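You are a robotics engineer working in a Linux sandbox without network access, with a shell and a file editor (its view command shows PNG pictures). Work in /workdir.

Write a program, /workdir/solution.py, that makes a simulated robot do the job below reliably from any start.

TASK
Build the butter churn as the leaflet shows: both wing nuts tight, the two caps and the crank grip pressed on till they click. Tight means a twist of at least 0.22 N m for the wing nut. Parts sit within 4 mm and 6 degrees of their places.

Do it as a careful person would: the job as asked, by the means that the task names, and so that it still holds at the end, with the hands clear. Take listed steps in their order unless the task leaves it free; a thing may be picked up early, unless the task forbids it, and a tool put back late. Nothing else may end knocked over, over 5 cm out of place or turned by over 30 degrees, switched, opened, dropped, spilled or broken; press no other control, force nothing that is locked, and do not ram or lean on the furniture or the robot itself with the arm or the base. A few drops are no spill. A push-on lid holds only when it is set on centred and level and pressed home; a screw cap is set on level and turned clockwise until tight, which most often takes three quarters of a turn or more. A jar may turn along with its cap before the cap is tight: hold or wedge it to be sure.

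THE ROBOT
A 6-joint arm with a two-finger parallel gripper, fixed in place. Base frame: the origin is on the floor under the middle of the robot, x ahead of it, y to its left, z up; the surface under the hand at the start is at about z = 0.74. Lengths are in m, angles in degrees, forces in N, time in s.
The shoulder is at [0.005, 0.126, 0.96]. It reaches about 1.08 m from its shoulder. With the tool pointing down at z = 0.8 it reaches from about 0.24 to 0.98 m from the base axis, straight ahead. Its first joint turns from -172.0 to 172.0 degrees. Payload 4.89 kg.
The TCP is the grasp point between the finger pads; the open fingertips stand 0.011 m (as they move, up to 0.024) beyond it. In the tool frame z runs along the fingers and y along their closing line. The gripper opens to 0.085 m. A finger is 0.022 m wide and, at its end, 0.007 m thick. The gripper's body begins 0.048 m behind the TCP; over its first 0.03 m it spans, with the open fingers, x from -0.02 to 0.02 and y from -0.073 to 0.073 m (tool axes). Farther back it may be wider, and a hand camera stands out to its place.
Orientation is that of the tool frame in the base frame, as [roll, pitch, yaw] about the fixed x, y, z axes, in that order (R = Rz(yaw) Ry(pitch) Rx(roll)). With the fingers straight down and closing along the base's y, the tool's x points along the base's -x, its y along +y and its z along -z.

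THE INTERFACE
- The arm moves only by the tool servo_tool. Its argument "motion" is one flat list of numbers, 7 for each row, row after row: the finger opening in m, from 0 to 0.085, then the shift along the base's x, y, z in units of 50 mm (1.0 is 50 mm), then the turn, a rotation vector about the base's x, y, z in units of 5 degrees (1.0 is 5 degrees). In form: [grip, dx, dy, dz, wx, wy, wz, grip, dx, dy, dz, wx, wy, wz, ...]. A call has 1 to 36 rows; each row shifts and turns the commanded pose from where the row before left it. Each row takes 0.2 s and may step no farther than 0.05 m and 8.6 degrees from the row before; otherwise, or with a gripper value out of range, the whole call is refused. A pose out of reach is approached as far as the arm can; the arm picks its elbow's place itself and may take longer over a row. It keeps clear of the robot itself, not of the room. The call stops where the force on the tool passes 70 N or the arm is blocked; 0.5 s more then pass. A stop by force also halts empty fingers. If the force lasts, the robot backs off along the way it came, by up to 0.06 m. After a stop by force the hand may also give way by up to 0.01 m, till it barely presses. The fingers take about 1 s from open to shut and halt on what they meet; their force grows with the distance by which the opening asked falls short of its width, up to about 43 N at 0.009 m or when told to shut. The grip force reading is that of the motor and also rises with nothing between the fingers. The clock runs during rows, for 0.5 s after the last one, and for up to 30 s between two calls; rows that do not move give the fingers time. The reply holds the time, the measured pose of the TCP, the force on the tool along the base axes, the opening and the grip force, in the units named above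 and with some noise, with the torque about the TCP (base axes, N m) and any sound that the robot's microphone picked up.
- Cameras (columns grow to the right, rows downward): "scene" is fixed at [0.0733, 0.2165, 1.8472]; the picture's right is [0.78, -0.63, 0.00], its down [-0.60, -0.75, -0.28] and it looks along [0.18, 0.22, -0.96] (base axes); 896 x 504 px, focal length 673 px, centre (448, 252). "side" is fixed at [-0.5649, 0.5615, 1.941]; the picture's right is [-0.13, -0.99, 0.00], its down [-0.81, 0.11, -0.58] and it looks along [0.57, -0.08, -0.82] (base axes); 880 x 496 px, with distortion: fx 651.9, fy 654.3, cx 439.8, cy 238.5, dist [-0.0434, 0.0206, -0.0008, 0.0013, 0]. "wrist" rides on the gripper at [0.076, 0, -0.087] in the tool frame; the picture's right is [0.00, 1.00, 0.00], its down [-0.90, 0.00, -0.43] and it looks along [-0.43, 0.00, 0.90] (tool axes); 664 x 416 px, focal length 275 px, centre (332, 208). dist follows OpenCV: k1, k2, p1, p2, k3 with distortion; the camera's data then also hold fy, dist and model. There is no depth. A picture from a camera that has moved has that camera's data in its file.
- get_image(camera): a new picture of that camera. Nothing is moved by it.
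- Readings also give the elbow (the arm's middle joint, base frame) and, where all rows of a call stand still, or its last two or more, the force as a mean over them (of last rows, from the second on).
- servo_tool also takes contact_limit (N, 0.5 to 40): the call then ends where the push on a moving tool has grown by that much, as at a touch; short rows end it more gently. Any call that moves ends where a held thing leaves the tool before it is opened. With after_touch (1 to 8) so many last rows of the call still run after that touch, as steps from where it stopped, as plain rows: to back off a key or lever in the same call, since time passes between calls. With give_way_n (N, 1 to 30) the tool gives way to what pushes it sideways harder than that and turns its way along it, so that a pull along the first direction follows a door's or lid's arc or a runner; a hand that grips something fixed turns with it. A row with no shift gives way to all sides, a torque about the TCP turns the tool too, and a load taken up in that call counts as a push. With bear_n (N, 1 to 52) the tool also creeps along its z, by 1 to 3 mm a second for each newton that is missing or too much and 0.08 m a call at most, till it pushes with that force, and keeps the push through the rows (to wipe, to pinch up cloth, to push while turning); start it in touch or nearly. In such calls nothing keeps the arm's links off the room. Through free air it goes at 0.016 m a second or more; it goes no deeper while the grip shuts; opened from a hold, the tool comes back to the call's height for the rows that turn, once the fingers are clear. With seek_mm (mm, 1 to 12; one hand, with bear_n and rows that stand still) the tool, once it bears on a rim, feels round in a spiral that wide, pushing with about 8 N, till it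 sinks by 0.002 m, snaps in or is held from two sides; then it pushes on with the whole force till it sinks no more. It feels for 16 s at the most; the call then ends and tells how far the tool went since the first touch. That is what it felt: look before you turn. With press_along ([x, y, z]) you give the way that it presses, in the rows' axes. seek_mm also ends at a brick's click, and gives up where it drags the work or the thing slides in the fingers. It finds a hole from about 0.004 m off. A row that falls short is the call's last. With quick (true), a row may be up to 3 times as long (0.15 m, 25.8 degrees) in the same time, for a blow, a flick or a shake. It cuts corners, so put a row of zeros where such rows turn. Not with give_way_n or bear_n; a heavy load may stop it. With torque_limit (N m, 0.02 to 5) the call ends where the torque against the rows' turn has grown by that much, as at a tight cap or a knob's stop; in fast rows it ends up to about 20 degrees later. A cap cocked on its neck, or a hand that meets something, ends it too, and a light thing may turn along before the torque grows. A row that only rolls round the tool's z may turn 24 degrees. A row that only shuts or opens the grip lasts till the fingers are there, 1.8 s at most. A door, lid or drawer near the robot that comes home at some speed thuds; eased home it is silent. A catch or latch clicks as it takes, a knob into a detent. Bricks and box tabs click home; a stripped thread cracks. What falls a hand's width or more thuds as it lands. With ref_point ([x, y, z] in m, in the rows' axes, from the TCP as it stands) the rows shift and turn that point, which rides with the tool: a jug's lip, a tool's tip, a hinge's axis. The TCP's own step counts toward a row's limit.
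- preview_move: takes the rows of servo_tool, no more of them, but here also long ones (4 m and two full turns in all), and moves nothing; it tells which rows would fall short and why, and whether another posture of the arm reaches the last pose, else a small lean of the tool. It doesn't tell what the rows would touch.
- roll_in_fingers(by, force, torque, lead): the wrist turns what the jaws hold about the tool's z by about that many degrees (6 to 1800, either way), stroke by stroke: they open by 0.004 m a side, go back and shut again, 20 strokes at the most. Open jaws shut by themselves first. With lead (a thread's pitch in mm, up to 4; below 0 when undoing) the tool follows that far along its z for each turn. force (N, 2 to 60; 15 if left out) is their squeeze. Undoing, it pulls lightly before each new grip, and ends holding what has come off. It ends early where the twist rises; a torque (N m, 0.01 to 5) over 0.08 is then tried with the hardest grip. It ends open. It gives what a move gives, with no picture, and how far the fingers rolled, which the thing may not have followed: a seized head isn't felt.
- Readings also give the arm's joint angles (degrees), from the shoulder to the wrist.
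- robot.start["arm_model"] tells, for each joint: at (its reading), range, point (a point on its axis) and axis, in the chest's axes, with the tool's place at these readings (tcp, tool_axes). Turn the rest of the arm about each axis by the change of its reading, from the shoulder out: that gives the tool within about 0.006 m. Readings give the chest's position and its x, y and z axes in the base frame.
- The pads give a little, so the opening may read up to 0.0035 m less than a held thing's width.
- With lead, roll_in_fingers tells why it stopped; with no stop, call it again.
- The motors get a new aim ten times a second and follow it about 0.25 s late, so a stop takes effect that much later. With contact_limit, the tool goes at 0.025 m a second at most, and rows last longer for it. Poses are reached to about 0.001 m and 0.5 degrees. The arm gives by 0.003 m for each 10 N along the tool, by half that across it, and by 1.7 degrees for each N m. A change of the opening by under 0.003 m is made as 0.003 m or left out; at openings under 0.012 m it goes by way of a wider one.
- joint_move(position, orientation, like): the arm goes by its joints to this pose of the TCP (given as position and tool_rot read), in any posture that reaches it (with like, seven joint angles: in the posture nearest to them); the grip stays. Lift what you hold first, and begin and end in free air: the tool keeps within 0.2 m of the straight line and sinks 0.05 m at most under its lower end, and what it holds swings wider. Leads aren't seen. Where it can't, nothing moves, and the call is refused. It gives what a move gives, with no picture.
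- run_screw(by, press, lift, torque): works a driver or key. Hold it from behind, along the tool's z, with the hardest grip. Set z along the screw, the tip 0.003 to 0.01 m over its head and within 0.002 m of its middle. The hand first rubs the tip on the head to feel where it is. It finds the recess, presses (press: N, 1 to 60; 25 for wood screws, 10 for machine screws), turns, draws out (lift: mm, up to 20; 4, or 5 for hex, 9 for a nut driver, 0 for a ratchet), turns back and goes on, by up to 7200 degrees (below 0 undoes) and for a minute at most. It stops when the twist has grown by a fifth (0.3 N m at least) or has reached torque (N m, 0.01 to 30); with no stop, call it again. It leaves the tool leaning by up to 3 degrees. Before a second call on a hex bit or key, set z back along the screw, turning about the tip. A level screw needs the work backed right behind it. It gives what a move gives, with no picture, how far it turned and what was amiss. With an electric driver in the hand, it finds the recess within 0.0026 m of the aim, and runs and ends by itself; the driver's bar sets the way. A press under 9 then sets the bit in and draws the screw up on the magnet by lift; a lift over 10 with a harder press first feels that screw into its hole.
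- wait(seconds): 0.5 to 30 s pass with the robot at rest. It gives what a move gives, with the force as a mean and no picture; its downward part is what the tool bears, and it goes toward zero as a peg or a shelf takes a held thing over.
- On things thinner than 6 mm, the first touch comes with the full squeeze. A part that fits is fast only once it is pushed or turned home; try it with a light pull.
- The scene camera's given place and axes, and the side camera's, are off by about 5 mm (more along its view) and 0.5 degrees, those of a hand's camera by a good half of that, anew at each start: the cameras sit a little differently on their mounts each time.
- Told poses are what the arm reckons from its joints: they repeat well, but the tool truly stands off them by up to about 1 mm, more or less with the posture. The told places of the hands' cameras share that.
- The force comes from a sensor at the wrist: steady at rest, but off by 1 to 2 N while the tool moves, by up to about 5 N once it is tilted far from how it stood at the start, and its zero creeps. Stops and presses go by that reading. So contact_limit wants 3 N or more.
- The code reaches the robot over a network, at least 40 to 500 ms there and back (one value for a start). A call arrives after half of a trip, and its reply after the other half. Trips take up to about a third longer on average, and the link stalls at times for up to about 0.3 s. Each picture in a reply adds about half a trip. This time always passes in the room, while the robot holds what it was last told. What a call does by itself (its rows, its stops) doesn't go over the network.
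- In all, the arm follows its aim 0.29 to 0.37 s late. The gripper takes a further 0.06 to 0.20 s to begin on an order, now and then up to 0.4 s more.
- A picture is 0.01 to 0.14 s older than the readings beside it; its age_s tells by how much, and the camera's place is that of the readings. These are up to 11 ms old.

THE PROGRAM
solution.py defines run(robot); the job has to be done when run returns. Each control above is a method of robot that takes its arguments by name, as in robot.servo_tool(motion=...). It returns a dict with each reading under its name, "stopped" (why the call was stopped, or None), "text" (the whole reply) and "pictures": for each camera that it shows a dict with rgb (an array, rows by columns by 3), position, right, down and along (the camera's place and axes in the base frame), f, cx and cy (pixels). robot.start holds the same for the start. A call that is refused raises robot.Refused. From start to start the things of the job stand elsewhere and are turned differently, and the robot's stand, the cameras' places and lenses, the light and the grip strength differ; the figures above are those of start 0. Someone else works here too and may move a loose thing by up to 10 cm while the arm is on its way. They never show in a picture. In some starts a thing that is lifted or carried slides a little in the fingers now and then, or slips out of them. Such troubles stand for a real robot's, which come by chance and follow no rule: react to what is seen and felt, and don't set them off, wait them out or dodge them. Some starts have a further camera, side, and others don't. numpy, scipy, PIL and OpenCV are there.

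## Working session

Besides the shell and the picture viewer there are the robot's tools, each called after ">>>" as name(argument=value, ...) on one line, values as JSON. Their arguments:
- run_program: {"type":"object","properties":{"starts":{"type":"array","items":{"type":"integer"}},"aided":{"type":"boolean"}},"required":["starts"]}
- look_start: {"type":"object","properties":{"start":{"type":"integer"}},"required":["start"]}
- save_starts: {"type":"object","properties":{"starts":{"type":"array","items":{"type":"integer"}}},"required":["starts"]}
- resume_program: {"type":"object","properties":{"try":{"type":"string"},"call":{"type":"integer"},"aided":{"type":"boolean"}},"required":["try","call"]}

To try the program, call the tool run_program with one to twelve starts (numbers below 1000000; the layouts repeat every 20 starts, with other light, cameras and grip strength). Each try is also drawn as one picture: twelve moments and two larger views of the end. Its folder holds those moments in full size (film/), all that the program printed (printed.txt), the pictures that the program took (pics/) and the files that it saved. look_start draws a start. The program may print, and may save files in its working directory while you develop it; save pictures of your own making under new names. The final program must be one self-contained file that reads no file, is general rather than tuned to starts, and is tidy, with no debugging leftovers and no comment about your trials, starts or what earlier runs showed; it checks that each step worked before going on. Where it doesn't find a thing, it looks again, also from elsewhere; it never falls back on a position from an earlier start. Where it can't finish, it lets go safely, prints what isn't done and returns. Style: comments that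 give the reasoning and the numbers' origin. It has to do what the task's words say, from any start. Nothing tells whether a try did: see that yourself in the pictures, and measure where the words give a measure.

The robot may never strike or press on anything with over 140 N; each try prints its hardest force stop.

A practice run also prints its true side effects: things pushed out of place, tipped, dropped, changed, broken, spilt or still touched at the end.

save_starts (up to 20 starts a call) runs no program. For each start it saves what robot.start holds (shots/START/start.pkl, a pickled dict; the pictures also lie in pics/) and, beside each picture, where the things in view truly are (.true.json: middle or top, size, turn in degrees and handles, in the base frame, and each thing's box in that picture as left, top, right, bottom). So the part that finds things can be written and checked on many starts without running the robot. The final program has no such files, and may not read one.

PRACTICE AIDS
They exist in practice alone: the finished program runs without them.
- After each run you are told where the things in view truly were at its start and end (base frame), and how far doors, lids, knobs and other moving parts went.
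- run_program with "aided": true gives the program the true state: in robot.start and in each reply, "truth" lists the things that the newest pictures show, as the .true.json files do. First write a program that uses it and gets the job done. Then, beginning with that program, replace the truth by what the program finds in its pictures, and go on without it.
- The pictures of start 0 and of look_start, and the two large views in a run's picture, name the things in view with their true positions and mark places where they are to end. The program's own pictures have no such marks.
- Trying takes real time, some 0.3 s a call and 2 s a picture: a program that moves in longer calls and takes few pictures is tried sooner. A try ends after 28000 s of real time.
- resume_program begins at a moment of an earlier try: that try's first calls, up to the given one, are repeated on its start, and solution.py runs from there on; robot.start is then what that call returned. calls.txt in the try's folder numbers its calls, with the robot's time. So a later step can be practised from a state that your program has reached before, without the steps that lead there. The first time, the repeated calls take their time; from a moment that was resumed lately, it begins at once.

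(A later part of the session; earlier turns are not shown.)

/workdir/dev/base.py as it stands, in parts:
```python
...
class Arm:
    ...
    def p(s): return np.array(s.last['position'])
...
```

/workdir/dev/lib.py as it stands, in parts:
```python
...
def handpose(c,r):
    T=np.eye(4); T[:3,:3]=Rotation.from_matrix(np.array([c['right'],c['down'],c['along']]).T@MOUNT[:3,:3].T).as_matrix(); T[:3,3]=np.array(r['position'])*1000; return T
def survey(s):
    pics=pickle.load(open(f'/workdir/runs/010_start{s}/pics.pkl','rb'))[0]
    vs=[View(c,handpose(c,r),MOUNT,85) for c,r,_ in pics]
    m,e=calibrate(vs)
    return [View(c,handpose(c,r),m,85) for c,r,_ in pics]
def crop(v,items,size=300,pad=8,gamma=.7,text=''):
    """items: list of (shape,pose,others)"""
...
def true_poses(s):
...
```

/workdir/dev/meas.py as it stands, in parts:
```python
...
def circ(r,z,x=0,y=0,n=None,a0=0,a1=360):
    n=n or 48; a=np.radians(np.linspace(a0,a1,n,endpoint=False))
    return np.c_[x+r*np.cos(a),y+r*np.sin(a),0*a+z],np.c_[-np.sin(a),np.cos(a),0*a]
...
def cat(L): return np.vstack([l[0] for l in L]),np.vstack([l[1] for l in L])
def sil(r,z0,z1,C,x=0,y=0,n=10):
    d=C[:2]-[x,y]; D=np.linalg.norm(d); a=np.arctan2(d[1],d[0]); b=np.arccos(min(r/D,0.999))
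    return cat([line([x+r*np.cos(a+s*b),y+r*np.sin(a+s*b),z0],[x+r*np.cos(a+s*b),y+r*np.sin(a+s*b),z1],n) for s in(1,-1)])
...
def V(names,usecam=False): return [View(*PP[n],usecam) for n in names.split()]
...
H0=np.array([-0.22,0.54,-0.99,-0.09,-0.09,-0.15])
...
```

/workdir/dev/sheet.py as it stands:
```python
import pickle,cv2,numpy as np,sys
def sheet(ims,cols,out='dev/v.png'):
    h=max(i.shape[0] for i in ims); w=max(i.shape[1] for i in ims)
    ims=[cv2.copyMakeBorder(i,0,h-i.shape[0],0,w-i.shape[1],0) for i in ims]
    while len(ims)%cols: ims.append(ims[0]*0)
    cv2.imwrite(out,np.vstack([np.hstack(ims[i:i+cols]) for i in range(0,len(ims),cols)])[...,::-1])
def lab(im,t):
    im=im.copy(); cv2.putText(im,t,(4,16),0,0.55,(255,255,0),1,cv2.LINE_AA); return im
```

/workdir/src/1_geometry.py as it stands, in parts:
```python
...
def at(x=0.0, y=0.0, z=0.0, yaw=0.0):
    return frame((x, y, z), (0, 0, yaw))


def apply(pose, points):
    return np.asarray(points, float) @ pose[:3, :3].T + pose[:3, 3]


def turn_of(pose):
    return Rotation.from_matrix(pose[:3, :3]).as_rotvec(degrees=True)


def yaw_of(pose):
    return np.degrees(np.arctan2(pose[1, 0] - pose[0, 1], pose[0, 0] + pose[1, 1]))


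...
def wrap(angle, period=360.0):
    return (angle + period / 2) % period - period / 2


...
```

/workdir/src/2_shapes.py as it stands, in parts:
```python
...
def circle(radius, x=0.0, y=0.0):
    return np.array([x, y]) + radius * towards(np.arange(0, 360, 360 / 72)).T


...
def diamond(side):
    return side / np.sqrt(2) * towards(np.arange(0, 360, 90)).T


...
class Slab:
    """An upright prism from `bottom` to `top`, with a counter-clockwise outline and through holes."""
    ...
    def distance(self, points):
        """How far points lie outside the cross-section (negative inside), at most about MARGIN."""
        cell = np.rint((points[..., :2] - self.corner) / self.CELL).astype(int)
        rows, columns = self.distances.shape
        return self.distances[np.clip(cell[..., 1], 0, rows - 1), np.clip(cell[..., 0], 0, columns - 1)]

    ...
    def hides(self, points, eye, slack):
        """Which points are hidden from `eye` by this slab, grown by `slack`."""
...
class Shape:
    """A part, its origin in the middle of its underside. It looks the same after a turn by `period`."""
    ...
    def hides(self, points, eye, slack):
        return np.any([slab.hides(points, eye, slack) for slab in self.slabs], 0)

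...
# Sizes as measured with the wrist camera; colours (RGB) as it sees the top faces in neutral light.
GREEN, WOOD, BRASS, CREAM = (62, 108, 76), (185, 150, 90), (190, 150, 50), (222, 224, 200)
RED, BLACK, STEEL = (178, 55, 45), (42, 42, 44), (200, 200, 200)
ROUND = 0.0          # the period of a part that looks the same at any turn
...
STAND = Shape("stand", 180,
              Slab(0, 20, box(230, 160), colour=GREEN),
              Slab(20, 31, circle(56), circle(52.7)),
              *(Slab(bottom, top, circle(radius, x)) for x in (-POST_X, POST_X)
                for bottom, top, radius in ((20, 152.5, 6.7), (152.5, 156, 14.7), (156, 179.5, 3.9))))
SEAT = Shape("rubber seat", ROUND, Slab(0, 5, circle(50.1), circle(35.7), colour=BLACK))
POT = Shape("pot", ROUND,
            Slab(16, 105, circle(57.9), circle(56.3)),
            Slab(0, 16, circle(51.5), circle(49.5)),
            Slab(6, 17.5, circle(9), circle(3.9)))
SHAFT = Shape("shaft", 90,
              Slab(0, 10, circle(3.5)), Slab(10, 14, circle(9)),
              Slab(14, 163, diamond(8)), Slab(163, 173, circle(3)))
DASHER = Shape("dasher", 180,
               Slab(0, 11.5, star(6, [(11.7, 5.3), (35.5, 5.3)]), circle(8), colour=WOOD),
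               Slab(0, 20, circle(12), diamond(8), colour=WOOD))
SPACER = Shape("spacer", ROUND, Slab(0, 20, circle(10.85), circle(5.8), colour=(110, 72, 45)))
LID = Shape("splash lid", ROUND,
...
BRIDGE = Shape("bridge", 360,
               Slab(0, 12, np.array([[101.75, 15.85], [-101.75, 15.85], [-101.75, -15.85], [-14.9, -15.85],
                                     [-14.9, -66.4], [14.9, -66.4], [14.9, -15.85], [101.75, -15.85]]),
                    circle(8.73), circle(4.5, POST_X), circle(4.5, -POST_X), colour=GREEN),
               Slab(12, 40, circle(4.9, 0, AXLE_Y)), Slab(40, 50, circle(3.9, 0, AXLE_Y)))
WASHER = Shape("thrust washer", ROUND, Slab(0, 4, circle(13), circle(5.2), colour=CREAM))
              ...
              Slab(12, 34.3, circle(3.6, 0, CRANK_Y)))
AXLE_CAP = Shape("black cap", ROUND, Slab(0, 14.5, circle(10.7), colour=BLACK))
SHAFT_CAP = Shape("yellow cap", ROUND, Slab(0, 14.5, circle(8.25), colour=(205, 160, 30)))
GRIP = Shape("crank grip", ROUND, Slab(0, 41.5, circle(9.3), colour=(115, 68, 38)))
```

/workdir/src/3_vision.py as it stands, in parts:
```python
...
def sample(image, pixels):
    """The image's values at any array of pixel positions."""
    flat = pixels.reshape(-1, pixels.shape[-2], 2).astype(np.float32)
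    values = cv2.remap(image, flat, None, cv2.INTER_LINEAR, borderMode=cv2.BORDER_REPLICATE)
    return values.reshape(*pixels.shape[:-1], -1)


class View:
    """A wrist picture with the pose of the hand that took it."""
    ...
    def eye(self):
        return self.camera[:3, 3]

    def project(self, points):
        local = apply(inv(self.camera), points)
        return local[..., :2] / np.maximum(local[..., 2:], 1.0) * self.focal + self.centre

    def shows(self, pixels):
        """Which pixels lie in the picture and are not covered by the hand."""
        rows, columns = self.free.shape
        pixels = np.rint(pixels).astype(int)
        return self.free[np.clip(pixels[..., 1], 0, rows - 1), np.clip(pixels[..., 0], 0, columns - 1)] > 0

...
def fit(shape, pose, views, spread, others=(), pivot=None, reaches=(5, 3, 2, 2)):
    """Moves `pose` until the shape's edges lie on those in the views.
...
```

```bash
cd /workdir; cat > dev/t3.py <<'E'
from lib import *
for run in ('005','007'):
    P=pickle.load(open(f'runs/{run}_start0/pics.pkl','rb'))
    D=np.array([np.array(c['position'])*1000-apply(handpose(c,r),MOUNT[:3,3]) for c,r in P.values()]); print(D.mean(0),D.std(0))
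    if run=='005': print(D.T)
pics=pickle.load(open(f'/workdir/runs/010_start3/pics.pkl','rb'))[0]
print(np.array([np.array(c['position'])*1000-apply(handpose(c,r),MOUNT[:3,3]) for c,r,_ in pics]).T)
print(np.diff(np.array([r['position'] for c,r,_ in pics]),axis=0).T*1000)
print(pics[2][0]['position'],pics[2][0].keys(),pics[2][1]['text'])
E
python3 dev/t3.py
```

```text
[-1.02  0.31 -0.73] [0.18 0.15 0.18]
[[-0.92 -0.74 -1.14 -1.04 -0.95 -0.76 -1.01 -0.81 -1.36 -0.9  -1.17 -0.91 -0.93 -1.31 -1.12 -0.93 -1.38 -1.05 -1.1  -0.89]
 [-0.05  0.18  0.35  0.14  0.58  0.35  0.37  0.55  0.38  0.41  0.19  0.13  0.21  0.21  0.36  0.45  0.32  0.44  0.4   0.16]
 [-0.45 -0.61 -0.72 -0.68 -0.68 -0.75 -0.62 -0.93 -0.85 -1.04 -0.76 -0.31 -0.74 -0.73 -0.69 -0.96 -1.05 -0.85 -0.54 -0.58]]
[-1.04  0.29 -0.62] [0.16 0.17 0.17]
[[ 1.17  1.13  1.7   1.43  1.11  1.55  1.1   1.55  1.38  1.38]
 [ 0.16  0.19 -0.09  0.14 -0.1   0.88  0.52 -0.23  0.09 -0.42]
 [-0.71 -0.73 -0.71  0.17 -0.55 -0.68 -0.68 -0.74 -0.98 -0.46]]
[[ -33.6 -236.5  -57.3  105.5  118.8  289.2   89.4 -120.6 -149.9]
 [ -28.    86.9  160.4   92.3 -109.  -330.6 -134.  -105.2   81.7]
 [ -29.6   -0.5    0.2    0.7   -0.7    0.4   -0.7    0.6   -0.5]]
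[0.18 0.52 1.11] dict_keys(['position', 'right', 'down', 'along', 'f', 'cx', 'cy', 'age_s', 'rgb']) clock: 9.3
position: [0.2376, 0.573, 1.0197]
tool_rot: [-179.9, -0.1, -138.9]
ft_force: [0.1, 0.3, -0.4]
ft_torque: [-0.05, 0.03, 0.02]
gripper_width: 0.0853
gripper_force: 0.0
joint angles: [59.9, 14.8, 0.0, 91.3, 106.0, 90.1, 18.8]
elbow: [0.1079, 0.0981, 1.3711]
joints allow a turn about the tool's z of: [150.0, -190.0]
chest position: [0.0002, -0.0001, 0.96]
chest axes: [[1.0, 0.0001, 0.0], [-0.0001, 1.0, 0.0], [0.0, 0.0, 1.0]]
```

```bash
cd /workdir; cat > dev/t3.py <<'E'
from lib import *
P=pickle.load(open(f'runs/005_start0/pics.pkl','rb'))
G=[v for k,v in P.items() if k[0]=='g']
print(np.array([c['position']*1000 for c,r in G]).T); print(np.array([np.array(r['position'])*1000 for c,r in G]).T)
np.set_printoptions(precision=3)
print(np.array([turn_of(handpose(c,r)) for c,r in G]).T, [r['tool_rot'] for c,r in G],[ (r['gripper_width'],r['gripper_force']) for c,r in G],[r['ft_torque'] for c,r in G])
E
python3 dev/t3.py
```

```text
[[410.  411.  410.3 410.7 411.4 410.3 411.8]
 [487.9 487.6 487.7 486.6 487.2 487.1 488.9]
 [861.5 861.3 860.5 860.4 860.3 861.2 860.8]]
[[348.2 348.2 347.8 349.  349.  348.3 348.7]
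 [530.7 529.1 529.7 529.3 529.2 529.7 530.5]
 [775.6 775.4 774.8 774.8 774.5 775.1 774.8]]
[[  0.012   0.242  -0.022  -0.006  -0.005   0.012   0.274]
 [ -0.076   0.574  -0.063  -0.069  -0.045  -0.047   0.658]
 [145.786 146.251 146.265 145.765 146.261 145.766 146.265]] [[-179.9, 0.0, -34.2], [179.6, 0.0, -33.8], [-179.9, 0.0, -33.8], [-179.9, 0.0, -34.3], [-179.9, 0.0, -33.7], [-179.9, 0.0, -34.3], [179.5, 0.0, -33.7]] [(0.0851, 0.1), (0.06, 0.0), (0.0453, 0.1), (0.0299, 0.0), (0.02, 0.1), (0.0099, 0.1), (0.0, 32.1)] [[0.04, -0.04, -0.01], [0.02, -0.01, -0.01], [-0.01, 0.04, -0.01], [0.06, 0.01, -0.02], [0.02, -0.03, -0.01], [0.07, 0.01, -0.01], [0.01, -0.04, 0.0]]
```

```bash
cd /workdir; cat >> src/3_vision.py <<'E'

def face_points(shape):
    """For each coloured slab: points on what shows of its top face from above, and its colour."""
    faces = []
    for slab in (slab for slab in shape.slabs if slab.colour):
        line = np.linspace(-shape.radius, shape.radius, 41)
        points = np.stack(np.meshgrid(line, line, [slab.top]), -1).reshape(-1, 3)
        points = points[slab.distance(points) < 0.5 * max(slab.distances.min(), -3)]
        faces.append((points[~shape.hides(points + [0, 0, 1.5], np.array([0, 0, 1e4]), 1.0)], slab.colour))
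    return faces

E
cat > dev/t4.py <<'E'
from lib import *
C={}; ims=[]
for s in (1,2,3,7,8,11):
    vs=survey(s); line=''
    for sh,T,tilt in true_poses(s):
        vv=sorted([v for v in vs if v.shows(v.project(apply(T,[0,0,sh.height/2])))],key=lambda v:norm(v.eye[:2]-T[:2,3]))[:4]
        t=time.time(); P,sc=fit(sh,T,vv,(3,3,3,8*(tilt>0),8*(tilt>0),3),reaches=(8,6,4,3,2,2) if tilt else (5,3,2,2)); t=time.time()-t
        col=[np.median(sample(v.image,v.project(apply(P,p))),0) for p,c in face_points(sh)[-1:] for v in vv[:2]]
        C.setdefault(sh.name,[]).append((s,P[:3,3]-T[:3,3],wrap(yaw_of(P)-yaw_of(T)),sc,col,t))
        if s==11: ims.append(crop(vv[0],[(sh,P,())],220,text=f'{sc:.2f}'))
for n,l in C.items():
    print(f'{n:14s}','d',np.mean([x[1] for x in l],0),np.std([x[1] for x in l],0),'yaw',np.array([x[2] for x in l]).round(1),'share',np.array([x[3] for x in l]),'t',round(np.mean([x[5] for x in l]),2))
    if l[0][4]: print('      ',' '.join(','.join(str(int(v)) for v in c) for x in l[:6] for c in x[4]))
sheet(ims,6)
E
python3 dev/t4.py
```

```text
stand          d [0.37 0.52 0.85] [0.44 0.56 0.3 ] yaw [ 0.3 -0.3  0.1 -0.4  0.2  0.3] share [0.54 0.5  0.57 0.55 0.59 0.55] t 0.12
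       78,105,84 75,103,82 64,89,74 66,92,76 73,98,81 76,100,83 69,96,81 78,106,90 98,127,100 79,105,81 84,113,92 76,104,84
rubber seat    d [0.58 0.42 0.03] [0.39 0.56 0.34] yaw [ 0.   0.4 -0.7 -0.4  0.3 -0.3] share [0.77 0.76 0.73 0.78 0.83 0.76] t 0.02
       50,51,49 51,53,50 41,43,42 48,49,49 49,47,48 49,49,48 42,44,44 40,41,42 60,58,55 51,51,47 45,45,43 51,51,50
pot            d [0.56 0.53 0.58] [0.57 0.49 0.73] yaw [-3.1 -0.1  2.9  0.2  1.8  0.5] share [0.43 0.38 0.39 0.42 0.4  0.46] t 0.08
shaft          d [0.2  0.6  0.31] [0.42 0.34 1.43] yaw [-2.7 -1.1  0.7  0.9  2.   2.2] share [0.56 0.54 0.57 0.61 0.54 0.56] t 0.03
dasher         d [ 0.33  0.55 -0.72] [0.61 0.73 0.34] yaw [-0.5 -0.5  0.  -0.1 -0.4 -0.6  0.3 -0.1 -0.1 -0.1 -0.3 -0.5] share [0.76 0.83 0.67 0.76 0.76 0.74 0.75 0.86 0.75 0.84 0.7  0.82] t 0.02
       167,143,98 177,153,106 198,174,123 195,171,120 166,143,102 164,143,104 174,155,112 187,166,122 169,140,100 176,146,106 192,163,121 193,163,120
spacer         d [0.44 0.45 0.27] [0.49 0.69 0.33] yaw [-0.  -0.3 -0.2 -0.1  0.  -0.1] share [0.81 0.72 0.83 0.83 0.86 0.8 ] t 0.01
       91,74,61 101,81,65 85,69,59 88,70,59 103,87,79 90,66,54 95,80,72 101,80,66 115,90,73 108,83,67 97,76,63 100,78,65
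splash lid     d [ 0.28  0.45 -0.  ] [0.29 0.42 0.55] yaw [-0.8  0.3  0.2 -0.6 -0.4 -1. ] share [0.82 0.9  0.82 0.83 0.83 0.83] t 0.02
       217,221,191 206,209,180 193,198,177 198,202,181 217,212,192 207,202,182 204,209,190 206,211,191 254,249,214 211,206,174 222,223,199 206,207,183
bridge         d [ 0.09 -0.36  5.24] [1.47 0.87 6.86] yaw [0.5 0.1 0.3 0.2 0.2 0.7] share [0.75 0.75 0.79 0.8  0.82 0.8 ] t 0.04
       64,93,72 64,99,74 59,89,70 74,98,84 71,93,78 56,83,65 62,89,74 82,108,94 61,89,66 96,122,98 66,94,75 65,100,76
flanged bush   d [0.71 0.52 0.52] [0.86 0.71 0.14] yaw [-0.  -0.1  0.   0.1  0.1  0.1] share [0.78 0.8  0.79 0.82 0.83 0.8 ] t 0.02
       245,222,120 141,117,55 208,178,92 174,146,70 166,134,66 113,91,45 202,172,86 136,114,58 233,192,92 233,189,89 213,180,91 148,123,61
small gear     d [0.52 0.41 0.04] [0.36 0.77 0.36] yaw [-0.1  0.7 -0.3 -0.5  0.4  0.3] share [0.78 0.72 0.8  0.8  0.81 0.79] t 0.02
       171,142,65 139,114,52 164,137,65 138,113,53 215,175,89 192,157,83 148,125,63 178,151,77 253,249,139 208,169,81 159,131,61 200,165,80
thrust washer  d [0.21 0.24 0.09] [0.56 0.92 0.26] yaw [ 0.1  0.2 -0.1 -0.2 -0.1  0.1] share [0.84 0.77 0.83 0.89 0.87 0.83] t 0.01
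       222,225,197 213,215,188 207,211,190 213,218,195 206,202,183 219,215,195 214,219,202 210,215,198 254,254,236 225,220,190 207,208,185 217,219,195
black cap      d [ 1.25  0.53 -0.79] [0.67 0.97 0.39] yaw [ 0.   0.1  0.1 -0.1 -0.   0.2] share [0.77 0.78 0.76 0.79 0.81 0.76] t 0.01
       55,57,54 51,53,51 50,53,52 44,47,47 56,56,56 37,37,38 51,55,55 41,44,45 62,62,58 41,41,39 61,62,61 59,62,60
crank grip     d [ 1.15  0.48 -0.83] [0.48 1.06 0.37] yaw [-0.2  0.5 -0.4  0.5  0.3 -0.4] share [0.83 0.82 0.84 0.83 0.86 0.82] t 0.01
       106,76,55 100,71,51 103,74,56 101,72,51 102,69,52 100,65,46 100,71,54 103,72,51 135,90,62 111,71,46 98,73,58 107,74,54
crank wheel    d [0.5  0.4  0.04] [0.42 0.65 0.6 ] yaw [ 0.1  0.2 -0.3 -0.5  0.2  0.3] share [0.78 0.75 0.79 0.8  0.83 0.8 ] t 0.03
       153,63,53 169,61,48 146,62,55 173,64,53 154,68,62 158,65,58 160,68,60 164,61,52 215,96,82 187,70,56 158,73,64 155,58,48
wing nut       d [0.59 0.34 0.15] [0.62 0.8  0.3 ] yaw [ 0.7  0.9  0.6  0.3 -0.5 -0.6 -0.7 -0.2  0.2  0.5  0.4  0.5] share [0.67 0.67 0.66 0.65 0.66 0.68 0.67 0.68 0.72 0.71 0.65 0.7 ] t 0.02
       190,199,190 156,164,154 171,180,170 170,179,168 148,155,151 125,133,130 140,147,143 145,154,150 212,213,210 162,165,162 137,140,137 240,239,237
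yellow cap     d [ 0.37  0.37 -1.25] [0.44 0.85 0.36] yaw [ 0.3 -0.1 -0.   0.  -0.1 -0.3] share [0.7  0.75 0.78 0.76 0.77 0.73] t 0.01
       209,175,65 202,172,74 178,150,65 191,161,58 203,163,60 186,149,45 195,164,60 200,169,62 253,206,67 209,167,46 203,168,59 196,162,47
```

View /workdir/dev/v.png

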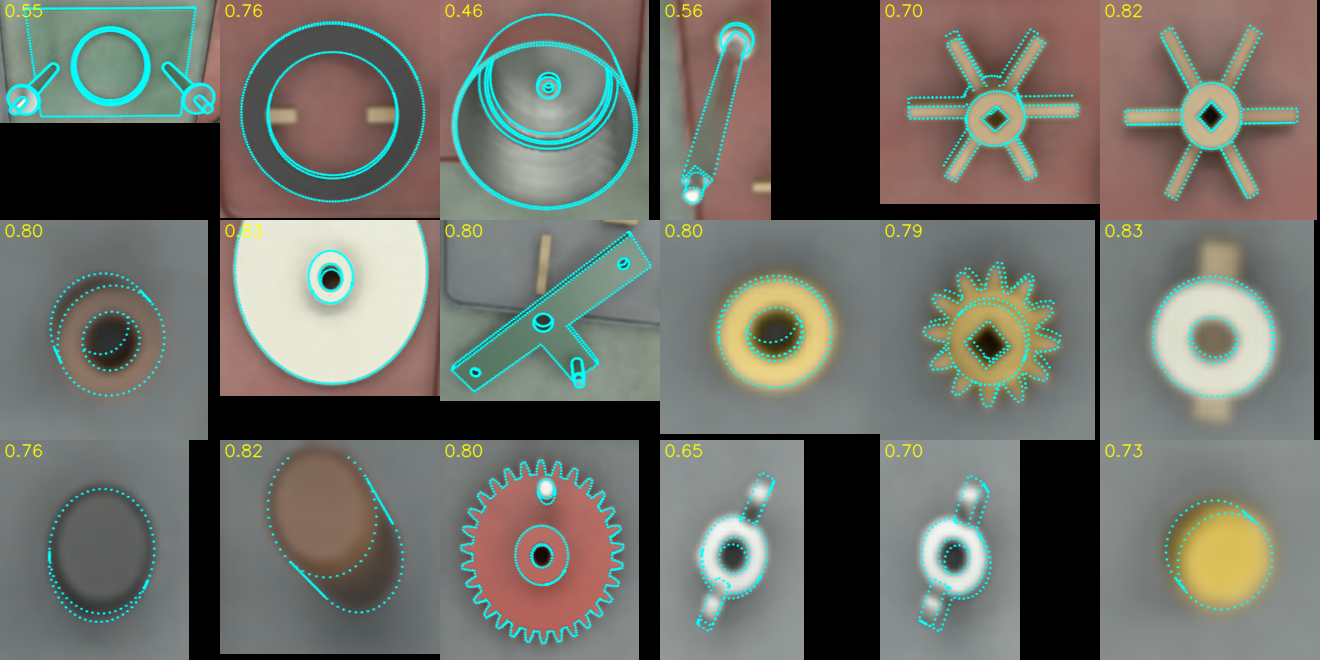

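```bash
cd /workdir; python3 - <<'E'
import re
s=open('src/2_shapes.py').read()
s=s.replace('''GREEN, WOOD, BRASS, CREAM = (62, 108, 76), (185, 150, 90), (190, 150, 50), (222, 224, 200)
RED, BLACK, STEEL = (178, 55, 45), (42, 42, 44), (200, 200, 200)''','''GREEN, WOOD, BRASS, CREAM = (70, 97, 78), (178, 152, 110), (180, 150, 72), (208, 210, 187)
RED, BLACK, STEEL = (163, 65, 55), (49, 50, 49), (160, 165, 162)''')
s=s.replace('(110, 72, 45)','(97, 77, 64)').replace('Slab(0, 14.5, circle(8.25), colour=(205, 160, 30))','Slab(0, 14, circle(8.1), colour=(198, 165, 60))').replace('(115, 68, 38)','(104, 73, 53)').replace('Slab(0, 14.5, circle(10.7)','Slab(0, 14, circle(10.6)').replace('Slab(0, 41.5, circle(9.3)','Slab(0, 41, circle(9.3)')
open('src/2_shapes.py','w').write(s)
s=open('src/3_vision.py').read()
s=s[:s.index('\ndef face_points')]
s+='''
def likeness(colours, colour):
    """0 to 1: how well colours match a given one. Lamps change brightness far more than they change hue."""
    ratio = np.log((colours + 10) / (np.array(colour, np.float32) + 10))
    brightness = ratio.mean(-1, keepdims=True)
    return np.exp(-0.5 * ((brightness[..., 0] / 0.5) ** 2 + (norm(ratio - brightness, axis=-1) / 0.2) ** 2))


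def colour_match(shape, pose, views):
    """How well the shape's top faces have their colours, in the view where they match best."""
    matches = []
    for view in views:
        eye, found = apply(inv(pose), view.eye), []
        for slab in (slab for slab in shape.slabs if slab.colour):
            inward = np.c_[-slab.tangents[:, 1], slab.tangents[:, 0]] * min(-0.8 * slab.distances.min(), 3)
            points = np.c_[slab.rim + inward, np.full(len(inward), slab.top)]
            pixels = view.project(apply(pose, points[~shape.hides(points, eye, -0.4)]))
            found += list(likeness(sample(view.image, pixels), slab.colour)[view.shows(pixels)]) if len(pixels) else []
        matches += [np.median(found)] if found else []
    return max(matches, default=0.0) if any(slab.colour for slab in shape.slabs) else 1.0


def grain(image):
    """The direction of an image's edges as (cos, sin) of twice its angle, fading where they are faint."""
    image = cv2.GaussianBlur(image, (0, 0), 0.6).reshape(*image.shape[:2], -1)
    down, right = np.gradient(image, axis=(0, 1))
    scale = np.sum(right ** 2 + down ** 2, 2) + 5.0 ** 2
    return np.sum(right ** 2 - down ** 2, 2) / scale, np.sum(2 * right * down, 2) / scale


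def scan(shape, view, base, centre, half, count=3):
    """The likeliest poses of the shape standing at height `base`, within `half` of `centre` in x and y.

    The picture is redrawn as seen from straight above, once for each slab's height, and matched against
    the slabs' outlines and colours at every place and turn.
    """
    pixel = (view.eye[2] - base) / view.focal
    cell = max(pixel, min(shape.radius / 14, 3.0))
    reach = int(shape.radius / cell) + 3
    line = np.arange(-int(half / cell) - reach, int(half / cell) + reach + 1) * cell
    grid = np.stack(np.meshgrid(centre[0] + line, centre[1] + line, [0.0]), -1)[:, :, 0]
    patch = np.stack(np.meshgrid(*[np.arange(-reach, reach + 1) * cell] * 2, [0.0]), -1)[:, :, 0]
    image = cv2.GaussianBlur(view.image, (0, 0), 0.4 * cell / pixel)
    layers = []
    for slab in shape.slabs:
        if base + slab.top < view.eye[2] - 40:
            pixels = view.project(grid + [0, 0, base + slab.top])
            colours, shown = sample(image, pixels), view.shows(pixels).astype(np.float32)
            layers.append((slab, [part * shown for part in grain(colours)],
                           slab.colour and likeness(colours, slab.colour) * shown))

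    def match(field, template):
        return cv2.filter2D(field, -1, np.float32(template), borderType=cv2.BORDER_CONSTANT)

    turns = max(1, int(np.ceil(np.radians(shape.period) * shape.radius / (3 * cell))))
    scores = []
    for yaw in np.arange(turns) * shape.period / turns:
        own = apply(at(yaw=-yaw), patch)
        edges, edge_total, tint, tint_total = 0, 0, 0, 0
        for slab, directions, tints in layers:
            inside = np.clip(0.5 - slab.distance(own) / cell, 0, 1)
            bare = np.all([other.distance(own) > -1 for other in shape.slabs if other.top > slab.top], 0)
            for field, template in zip(directions, grain(np.float32(20 * inside))):
                edges, edge_total = edges + match(field, template * bare), edge_total + np.sum((template * bare) ** 2)
            if slab.colour:
                tint, tint_total = tint + match(tints, inside * bare), tint_total + np.sum(inside * bare)
        scores.append(edges / edge_total * (tint / tint_total if tint_total else 1))
    best, poses = np.max(scores, 0), []
    for _ in range(count):
        row, column = np.unravel_index(np.argmax(best), best.shape)
        turn = np.argmax([score[row, column] for score in scores])
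        poses.append(at(*grid[row, column, :2], base, turn * shape.period / turns))
        best[norm(grid - grid[row, column], axis=2) < min(shape.radius, 25)] = -1
    return poses

'''
open('src/3_vision.py','w').write(s)
E
cat > dev/t5.py <<'E'
from lib import *
R={}
for s in (1,2,3,7,8,11):
    vs=survey(s); TP=true_poses(s)
    for sh in dict.fromkeys(x[0] for x in TP):
        t=time.time(); c=[]; hits=0
        for v in (vs[:2] if sh is STAND else vs[2:]):
            for k,P in enumerate(scan(sh,v,740 if sh is STAND else 752 if sh in(SEAT,WASHER,BRIDGE) else 744,apply(v.hand,[0,0,0])[:2],230)):
                ok=any(x[0] is sh and norm(x[1][:2,3]-P[:2,3])<max(6,sh.radius/6) for x in TP); hits+=ok
                vv=sorted([v for v in vs if v.shows(v.project(apply(P,[0,0,sh.height/2])))],key=lambda v:norm(v.eye[:2]-P[:2,3]))[:4]
                if len(vv)<2: continue
                Q,sc=fit(sh,P,vv,(3,3,8,6,6,5) if sh is BRIDGE else (3,3,3,0,0,5),reaches=(8,6,4,3,2,2) if sh.radius>30 else (4,3,2,2))
                ok=any(x[0] is sh and norm(x[1][:2,3]-Q[:2,3])<4 for x in TP)
                near=min(TP,key=lambda x:norm(x[1][:2,3]-Q[:2,3]))
                c.append((sc*colour_match(sh,Q,vv)**.5,sc,ok,near[0].name[-4:] if norm(near[1][:2,3]-Q[:2,3])<near[0].radius else '-'))
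        tr=max([x for x in c if x[2]],default=(0,0)); fa=max([x for x in c if not x[2]],default=(0,0,0,''))
        R.setdefault(sh.name,[]).append(f'{hits} {tr[0]:.2f}/{fa[0]:.2f} {fa[3]:4s}|'+(f' {time.time()-t:.1f}s' if s==11 else ''))
for n,l in R.items(): print(f'{n:14s}',*l)
E
time python3 dev/t5.py
```

```text
stand          2 0.54/0.17 tand| 2 0.50/0.18 tand| 2 0.56/0.22 tand| 2 0.55/0.21 tand| 2 0.57/0.20 tand| 2 0.55/0.20 tand| 5.9s
rubber seat    4 0.76/0.20 heel| 4 0.76/0.22 pot | 4 0.72/0.26 tand| 4 0.77/0.25 tand| 4 0.81/0.22 tand| 4 0.76/0.23 tand| 1.1s
pot            3 0.43/0.28 -   | 4 0.38/0.26 -   | 3 0.39/0.37 -   | 3 0.42/0.26 -   | 3 0.40/0.35 -   | 3 0.46/0.29 -   | 2.7s
shaft          1 0.55/0.29 acer| 0 0.00/0.36 pot | 0 0.00/0.35 pot | 2 0.60/0.41 -   | 0 0.00/0.34 idge| 1 0.56/0.33 tand| 2.2s
dasher         6 0.82/0.19 -   | 5 0.75/0.17 -   | 6 0.74/0.22 -   | 7 0.85/0.15 -   | 6 0.82/0.27 -   | 7 0.81/0.21 -   | 2.1s
spacer         2 0.81/0.42 -   | 2 0.71/0.40 -   | 3 0.81/0.41 haft| 2 0.82/0.40 haft| 2 0.84/0.48 haft| 2 0.79/0.50 haft| 0.6s
splash lid     3 0.81/0.29 -   | 2 0.90/0.29 -   | 3 0.81/0.29 -   | 3 0.82/0.27 -   | 3 0.82/0.34 -   | 4 0.83/0.31 -   | 1.1s
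bridge         3 0.74/0.40 -   | 4 0.75/0.45 -   | 3 0.78/0.37 idge| 4 0.77/0.37 idge| 3 0.81/0.33 idge| 3 0.79/0.33 idge| 9.6s
flanged bush   3 0.78/0.37 gear| 3 0.79/0.39 gear| 4 0.78/0.37 gear| 4 0.82/0.39 gear| 4 0.77/0.40 gear| 2 0.79/0.38 gear| 0.9s
small gear     2 0.73/0.19 sher| 2 0.66/0.17 bush| 4 0.74/0.17 sher| 2 0.69/0.17 sher| 3 0.73/0.21 sher| 2 0.72/0.18 sher| 2.5s
thrust washer  3 0.84/0.45  lid| 3 0.83/0.50  lid| 4 0.83/0.41  lid| 4 0.88/0.41  lid| 4 0.86/0.39  lid| 2 0.83/0.51  lid| 0.7s
black cap      3 0.77/0.44  cap| 4 0.77/0.32 pot | 3 0.75/0.32 idge| 3 0.76/0.35 -   | 3 0.79/0.39  nut| 3 0.71/0.30 -   | 0.6s
crank grip     3 0.84/0.29 acer| 2 0.83/0.35 -   | 3 0.83/0.40 -   | 3 0.83/0.35 -   | 3 0.85/0.35 sher| 3 0.83/0.37 -   | 0.7s
crank wheel    2 0.73/0.15 heel| 2 0.73/0.15 heel| 4 0.75/0.20 heel| 3 0.77/0.28 heel| 4 0.80/0.21 heel| 2 0.76/0.11 heel| 4.5s
wing nut       8 0.67/0.37 -   | 8 0.66/0.36 -   | 7 0.68/0.43 -   | 8 0.67/0.37 -   | 8 0.71/0.39 haft| 8 0.69/0.36 -   | 5.0s
yellow cap     4 0.70/0.40 gear| 3 0.74/0.29 bush| 4 0.78/0.34 gear| 4 0.75/0.31 bush| 3 0.77/0.34 gear| 2 0.74/0.33 bush| 0.7s
real	4m20.433s
user	4m20.622s
sys	0m0.395s
```

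```bash
cd /workdir; cat > dev/t6.py <<'E'
from lib import *
ims=[]
def raw(v,lo,hi,size=330,g=.7):
    lo=np.clip(lo,0,[640,400]).astype(int); hi=np.clip(hi,lo+10,[664,416]).astype(int); s=size/max(hi-lo)
    return cv2.resize((255*(np.clip(v.image[lo[1]:hi[1],lo[0]:hi[0]],0,255)/255)**g).astype(np.uint8),None,fx=s,fy=s,interpolation=cv2.INTER_CUBIC)
P={}
for r in ['003','004','007']: P.update({r[2]+k:v for k,v in pickle.load(open(f'runs/{r}_start0/pics.pkl','rb')).items()})
for n in ['4shaft_side','4shaft_side2','4shaft_side3','7shaft_14_30']:
    c,r=P[n]; v=View(c,handpose(c,r),MOUNT,85); uv=v.project(np.array([98,510,760.])); ims.append(raw(v,uv-30,uv+30))
for n in ['4pot_top','4pot_top2','4pot_side','7A_0_20']:
    c,r=P[n]; v=View(c,handpose(c,r),MOUNT,85); uv=v.project(apply(at(42,778,744),np.vstack([np.c_[circle(60),np.full(72,z)] for z in (0,105)]))); ims.append(raw(v,uv.min(0)-5,uv.max(0)+5))
for s in (2,3):
    vs=survey(s); T=[x[1] for x in true_poses(s) if x[0] is SHAFT][0]
    for v in vs[1:3]: uv=v.project(apply(T,[0,0,20])); ims.append(raw(v,uv-45,uv+45))
sheet(ims,4)
E
python3 dev/t6.py
```

```text
(no output)
```

View /workdir/dev/v.png

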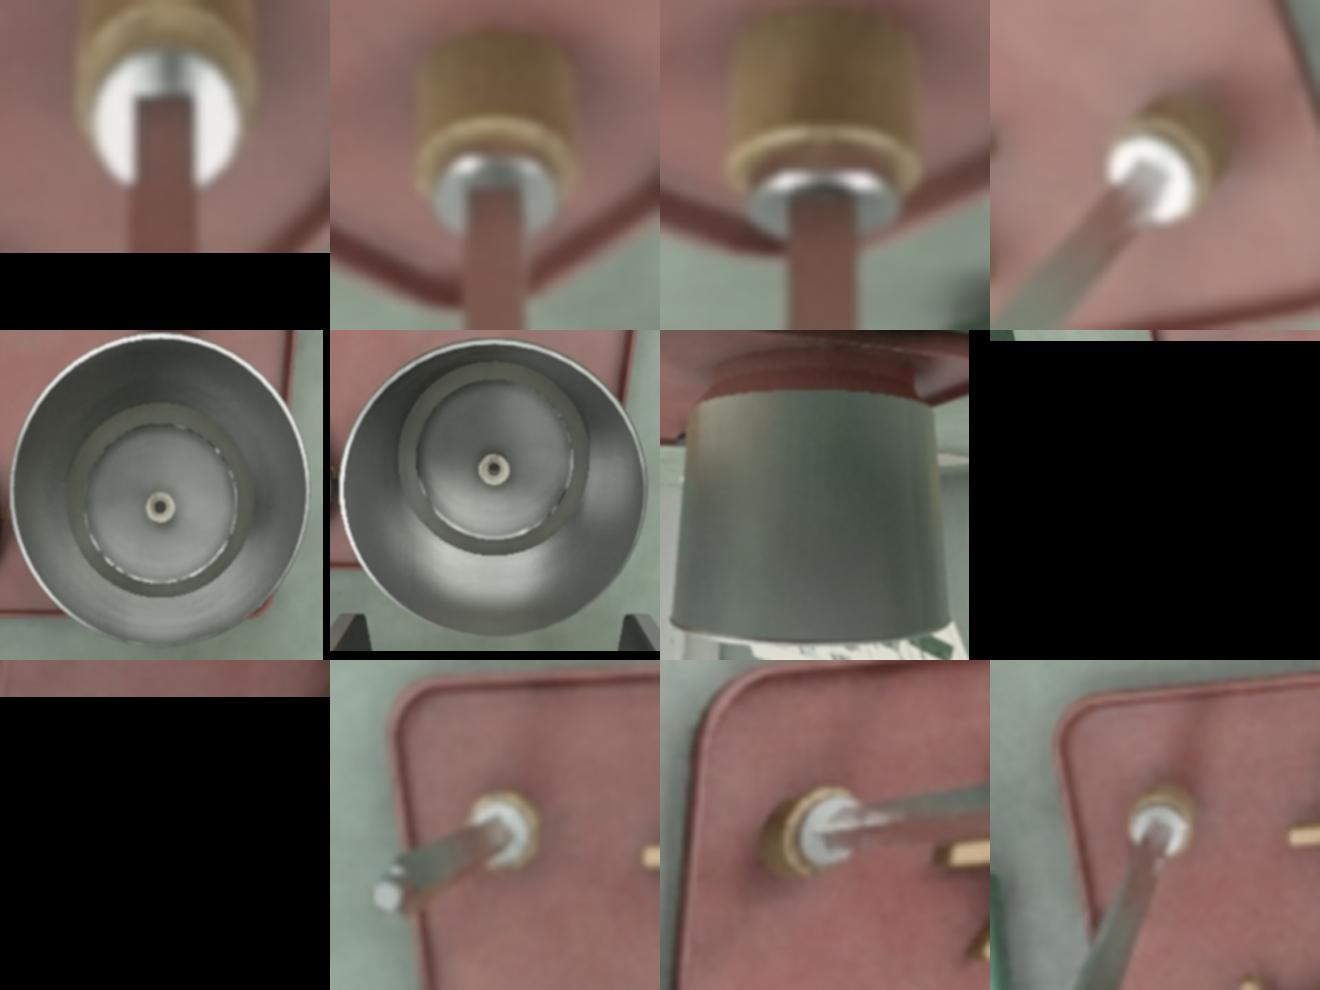

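```bash
cd /workdir; cat > dev/m7.py <<'E'
from meas import *
D=[]
vs=V('4shaft_side 4shaft_side2 4shaft_side3 7shaft_14_30 7shaft_-70_30 7shaft_104_30 7shaft_190_30 7shaft_14_0 7shaft_104_0')
m=lambda p,C: cat([near(p['r'],p['zc'],C,half=120),near(p['r'],p['zb'],C,half=50),near(p['rh'],p['zh'],C,half=80),near(p['rh'],0,C,half=60),sil(p['rh'],3,p['zh']-3,C)]) and [near(p['r'],p['zc'],C,half=120),near(p['rh'],p['zh'],C,half=80),near(p['rh'],0,C,half=60),sil(p['rh'],3,p['zh']-3,C)]
fit(m,vs,dict(x=98.5,y=510,z=744,r=9,zc=29,zb=25,rh=11.5,zh=24),'x y r zc rh zh',H0,Ls=(5,4,3,2,2),draw=(D,4,300))
vs=V('4pot_top 4pot_top2 4pot_side 3pot_side 3pot_top')[:3]
m=lambda p,C: [circ(p['r'],p['h'],n=90)]+([circ(p['r1'],p['z1'],n=60),circ(p['r2'],p['z2'],n=60),circ(p['rs'],p['zs']),circ(p['rh'],p['zs'],n=16)] if np.hypot(*C[:2])<90 else [near(p['ro'],p['zo'],C,half=55),near(p['rf'],0,C,half=50),sil(p['ro'],25,100,C),sil(p['rf'],2,10,C)])
fit(m,vs,dict(x=42,y=778,z=744,r=57,h=105,r1=57,z1=16,r2=49.5,z2=8,rs=9,zs=17.5,rh=3.9,ro=58,zo=16,rf=51),'x y r r1 z1 r2 z2 rs zs rh ro zo rf',H0,Ls=(5,4,3,2,2),draw=(D,3,300))
sheet(D,4)
E
python3 dev/m7.py
```

```text
x=98.31(0.03) y=508.89(0.04) r=8.79(0.04) zc=22.30(0.10) rh=11.00(0.04) zh=26.47(0.16) | med 0.384 733
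x=42.04(0.02) y=777.38(0.02) r=56.91(0.02) r1=57.79(0.08) z1=17.17(0.31) r2=49.52(0.12) z2=8.24(0.44) rs=8.99(0.04) zs=17.21(0.36) rh=3.77(0.06) ro=58.00(0.10) zo=20.21(0.07) rf=49.57(0.09) | med 0.199 654
```

View /workdir/dev/v.png

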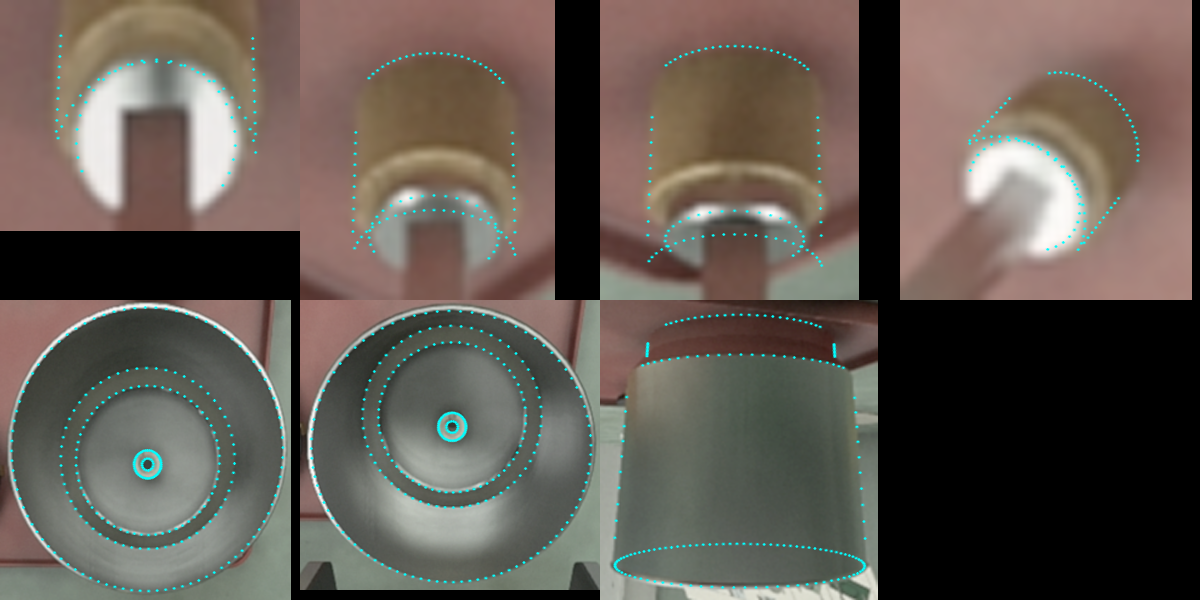

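```bash
cd /workdir; python3 - <<'E'
s=open('src/2_shapes.py').read()
a=s.index('POT = '); b=s.index('DASHER = ')
s=s[:a]+'''POT = Shape("pot", ROUND,
            Slab(19, 105, circle(58), circle(56.9)), Slab(0, 8, circle(49.7)),
            Slab(8, 17.3, circle(9), circle(3.8), colour=(175, 170, 150)))
SHAFT = Shape("shaft", 90,
              Slab(0, 17, circle(3.5)), Slab(17, 21, circle(8.9), colour=(185, 190, 187)),
              Slab(21, 163, diamond(8)), Slab(163, 173, circle(3)))
'''+s[b:]
open('src/2_shapes.py','w').write(s)
E
sed -i 's/for sh in dict.fromkeys(x\[0\] for x in TP):/for sh in (POT,SHAFT):/' dev/t5.py; time python3 dev/t5.py
```

```text
pot            3 0.58/0.31 -   | 2 0.54/0.27 -   | 2 0.56/0.33 -   | 3 0.59/0.29 -   | 3 0.62/0.39 -   | 2 0.61/0.28 -   | 2.6s
shaft          1 0.60/0.25  nut| 1 0.54/0.30 pot | 1 0.59/0.30 pot | 2 0.61/0.25 sher| 2 0.59/0.24 pot | 2 0.65/0.23  nut| 2.5s
real	0m31.421s
user	0m31.625s
sys	0m0.196s
```

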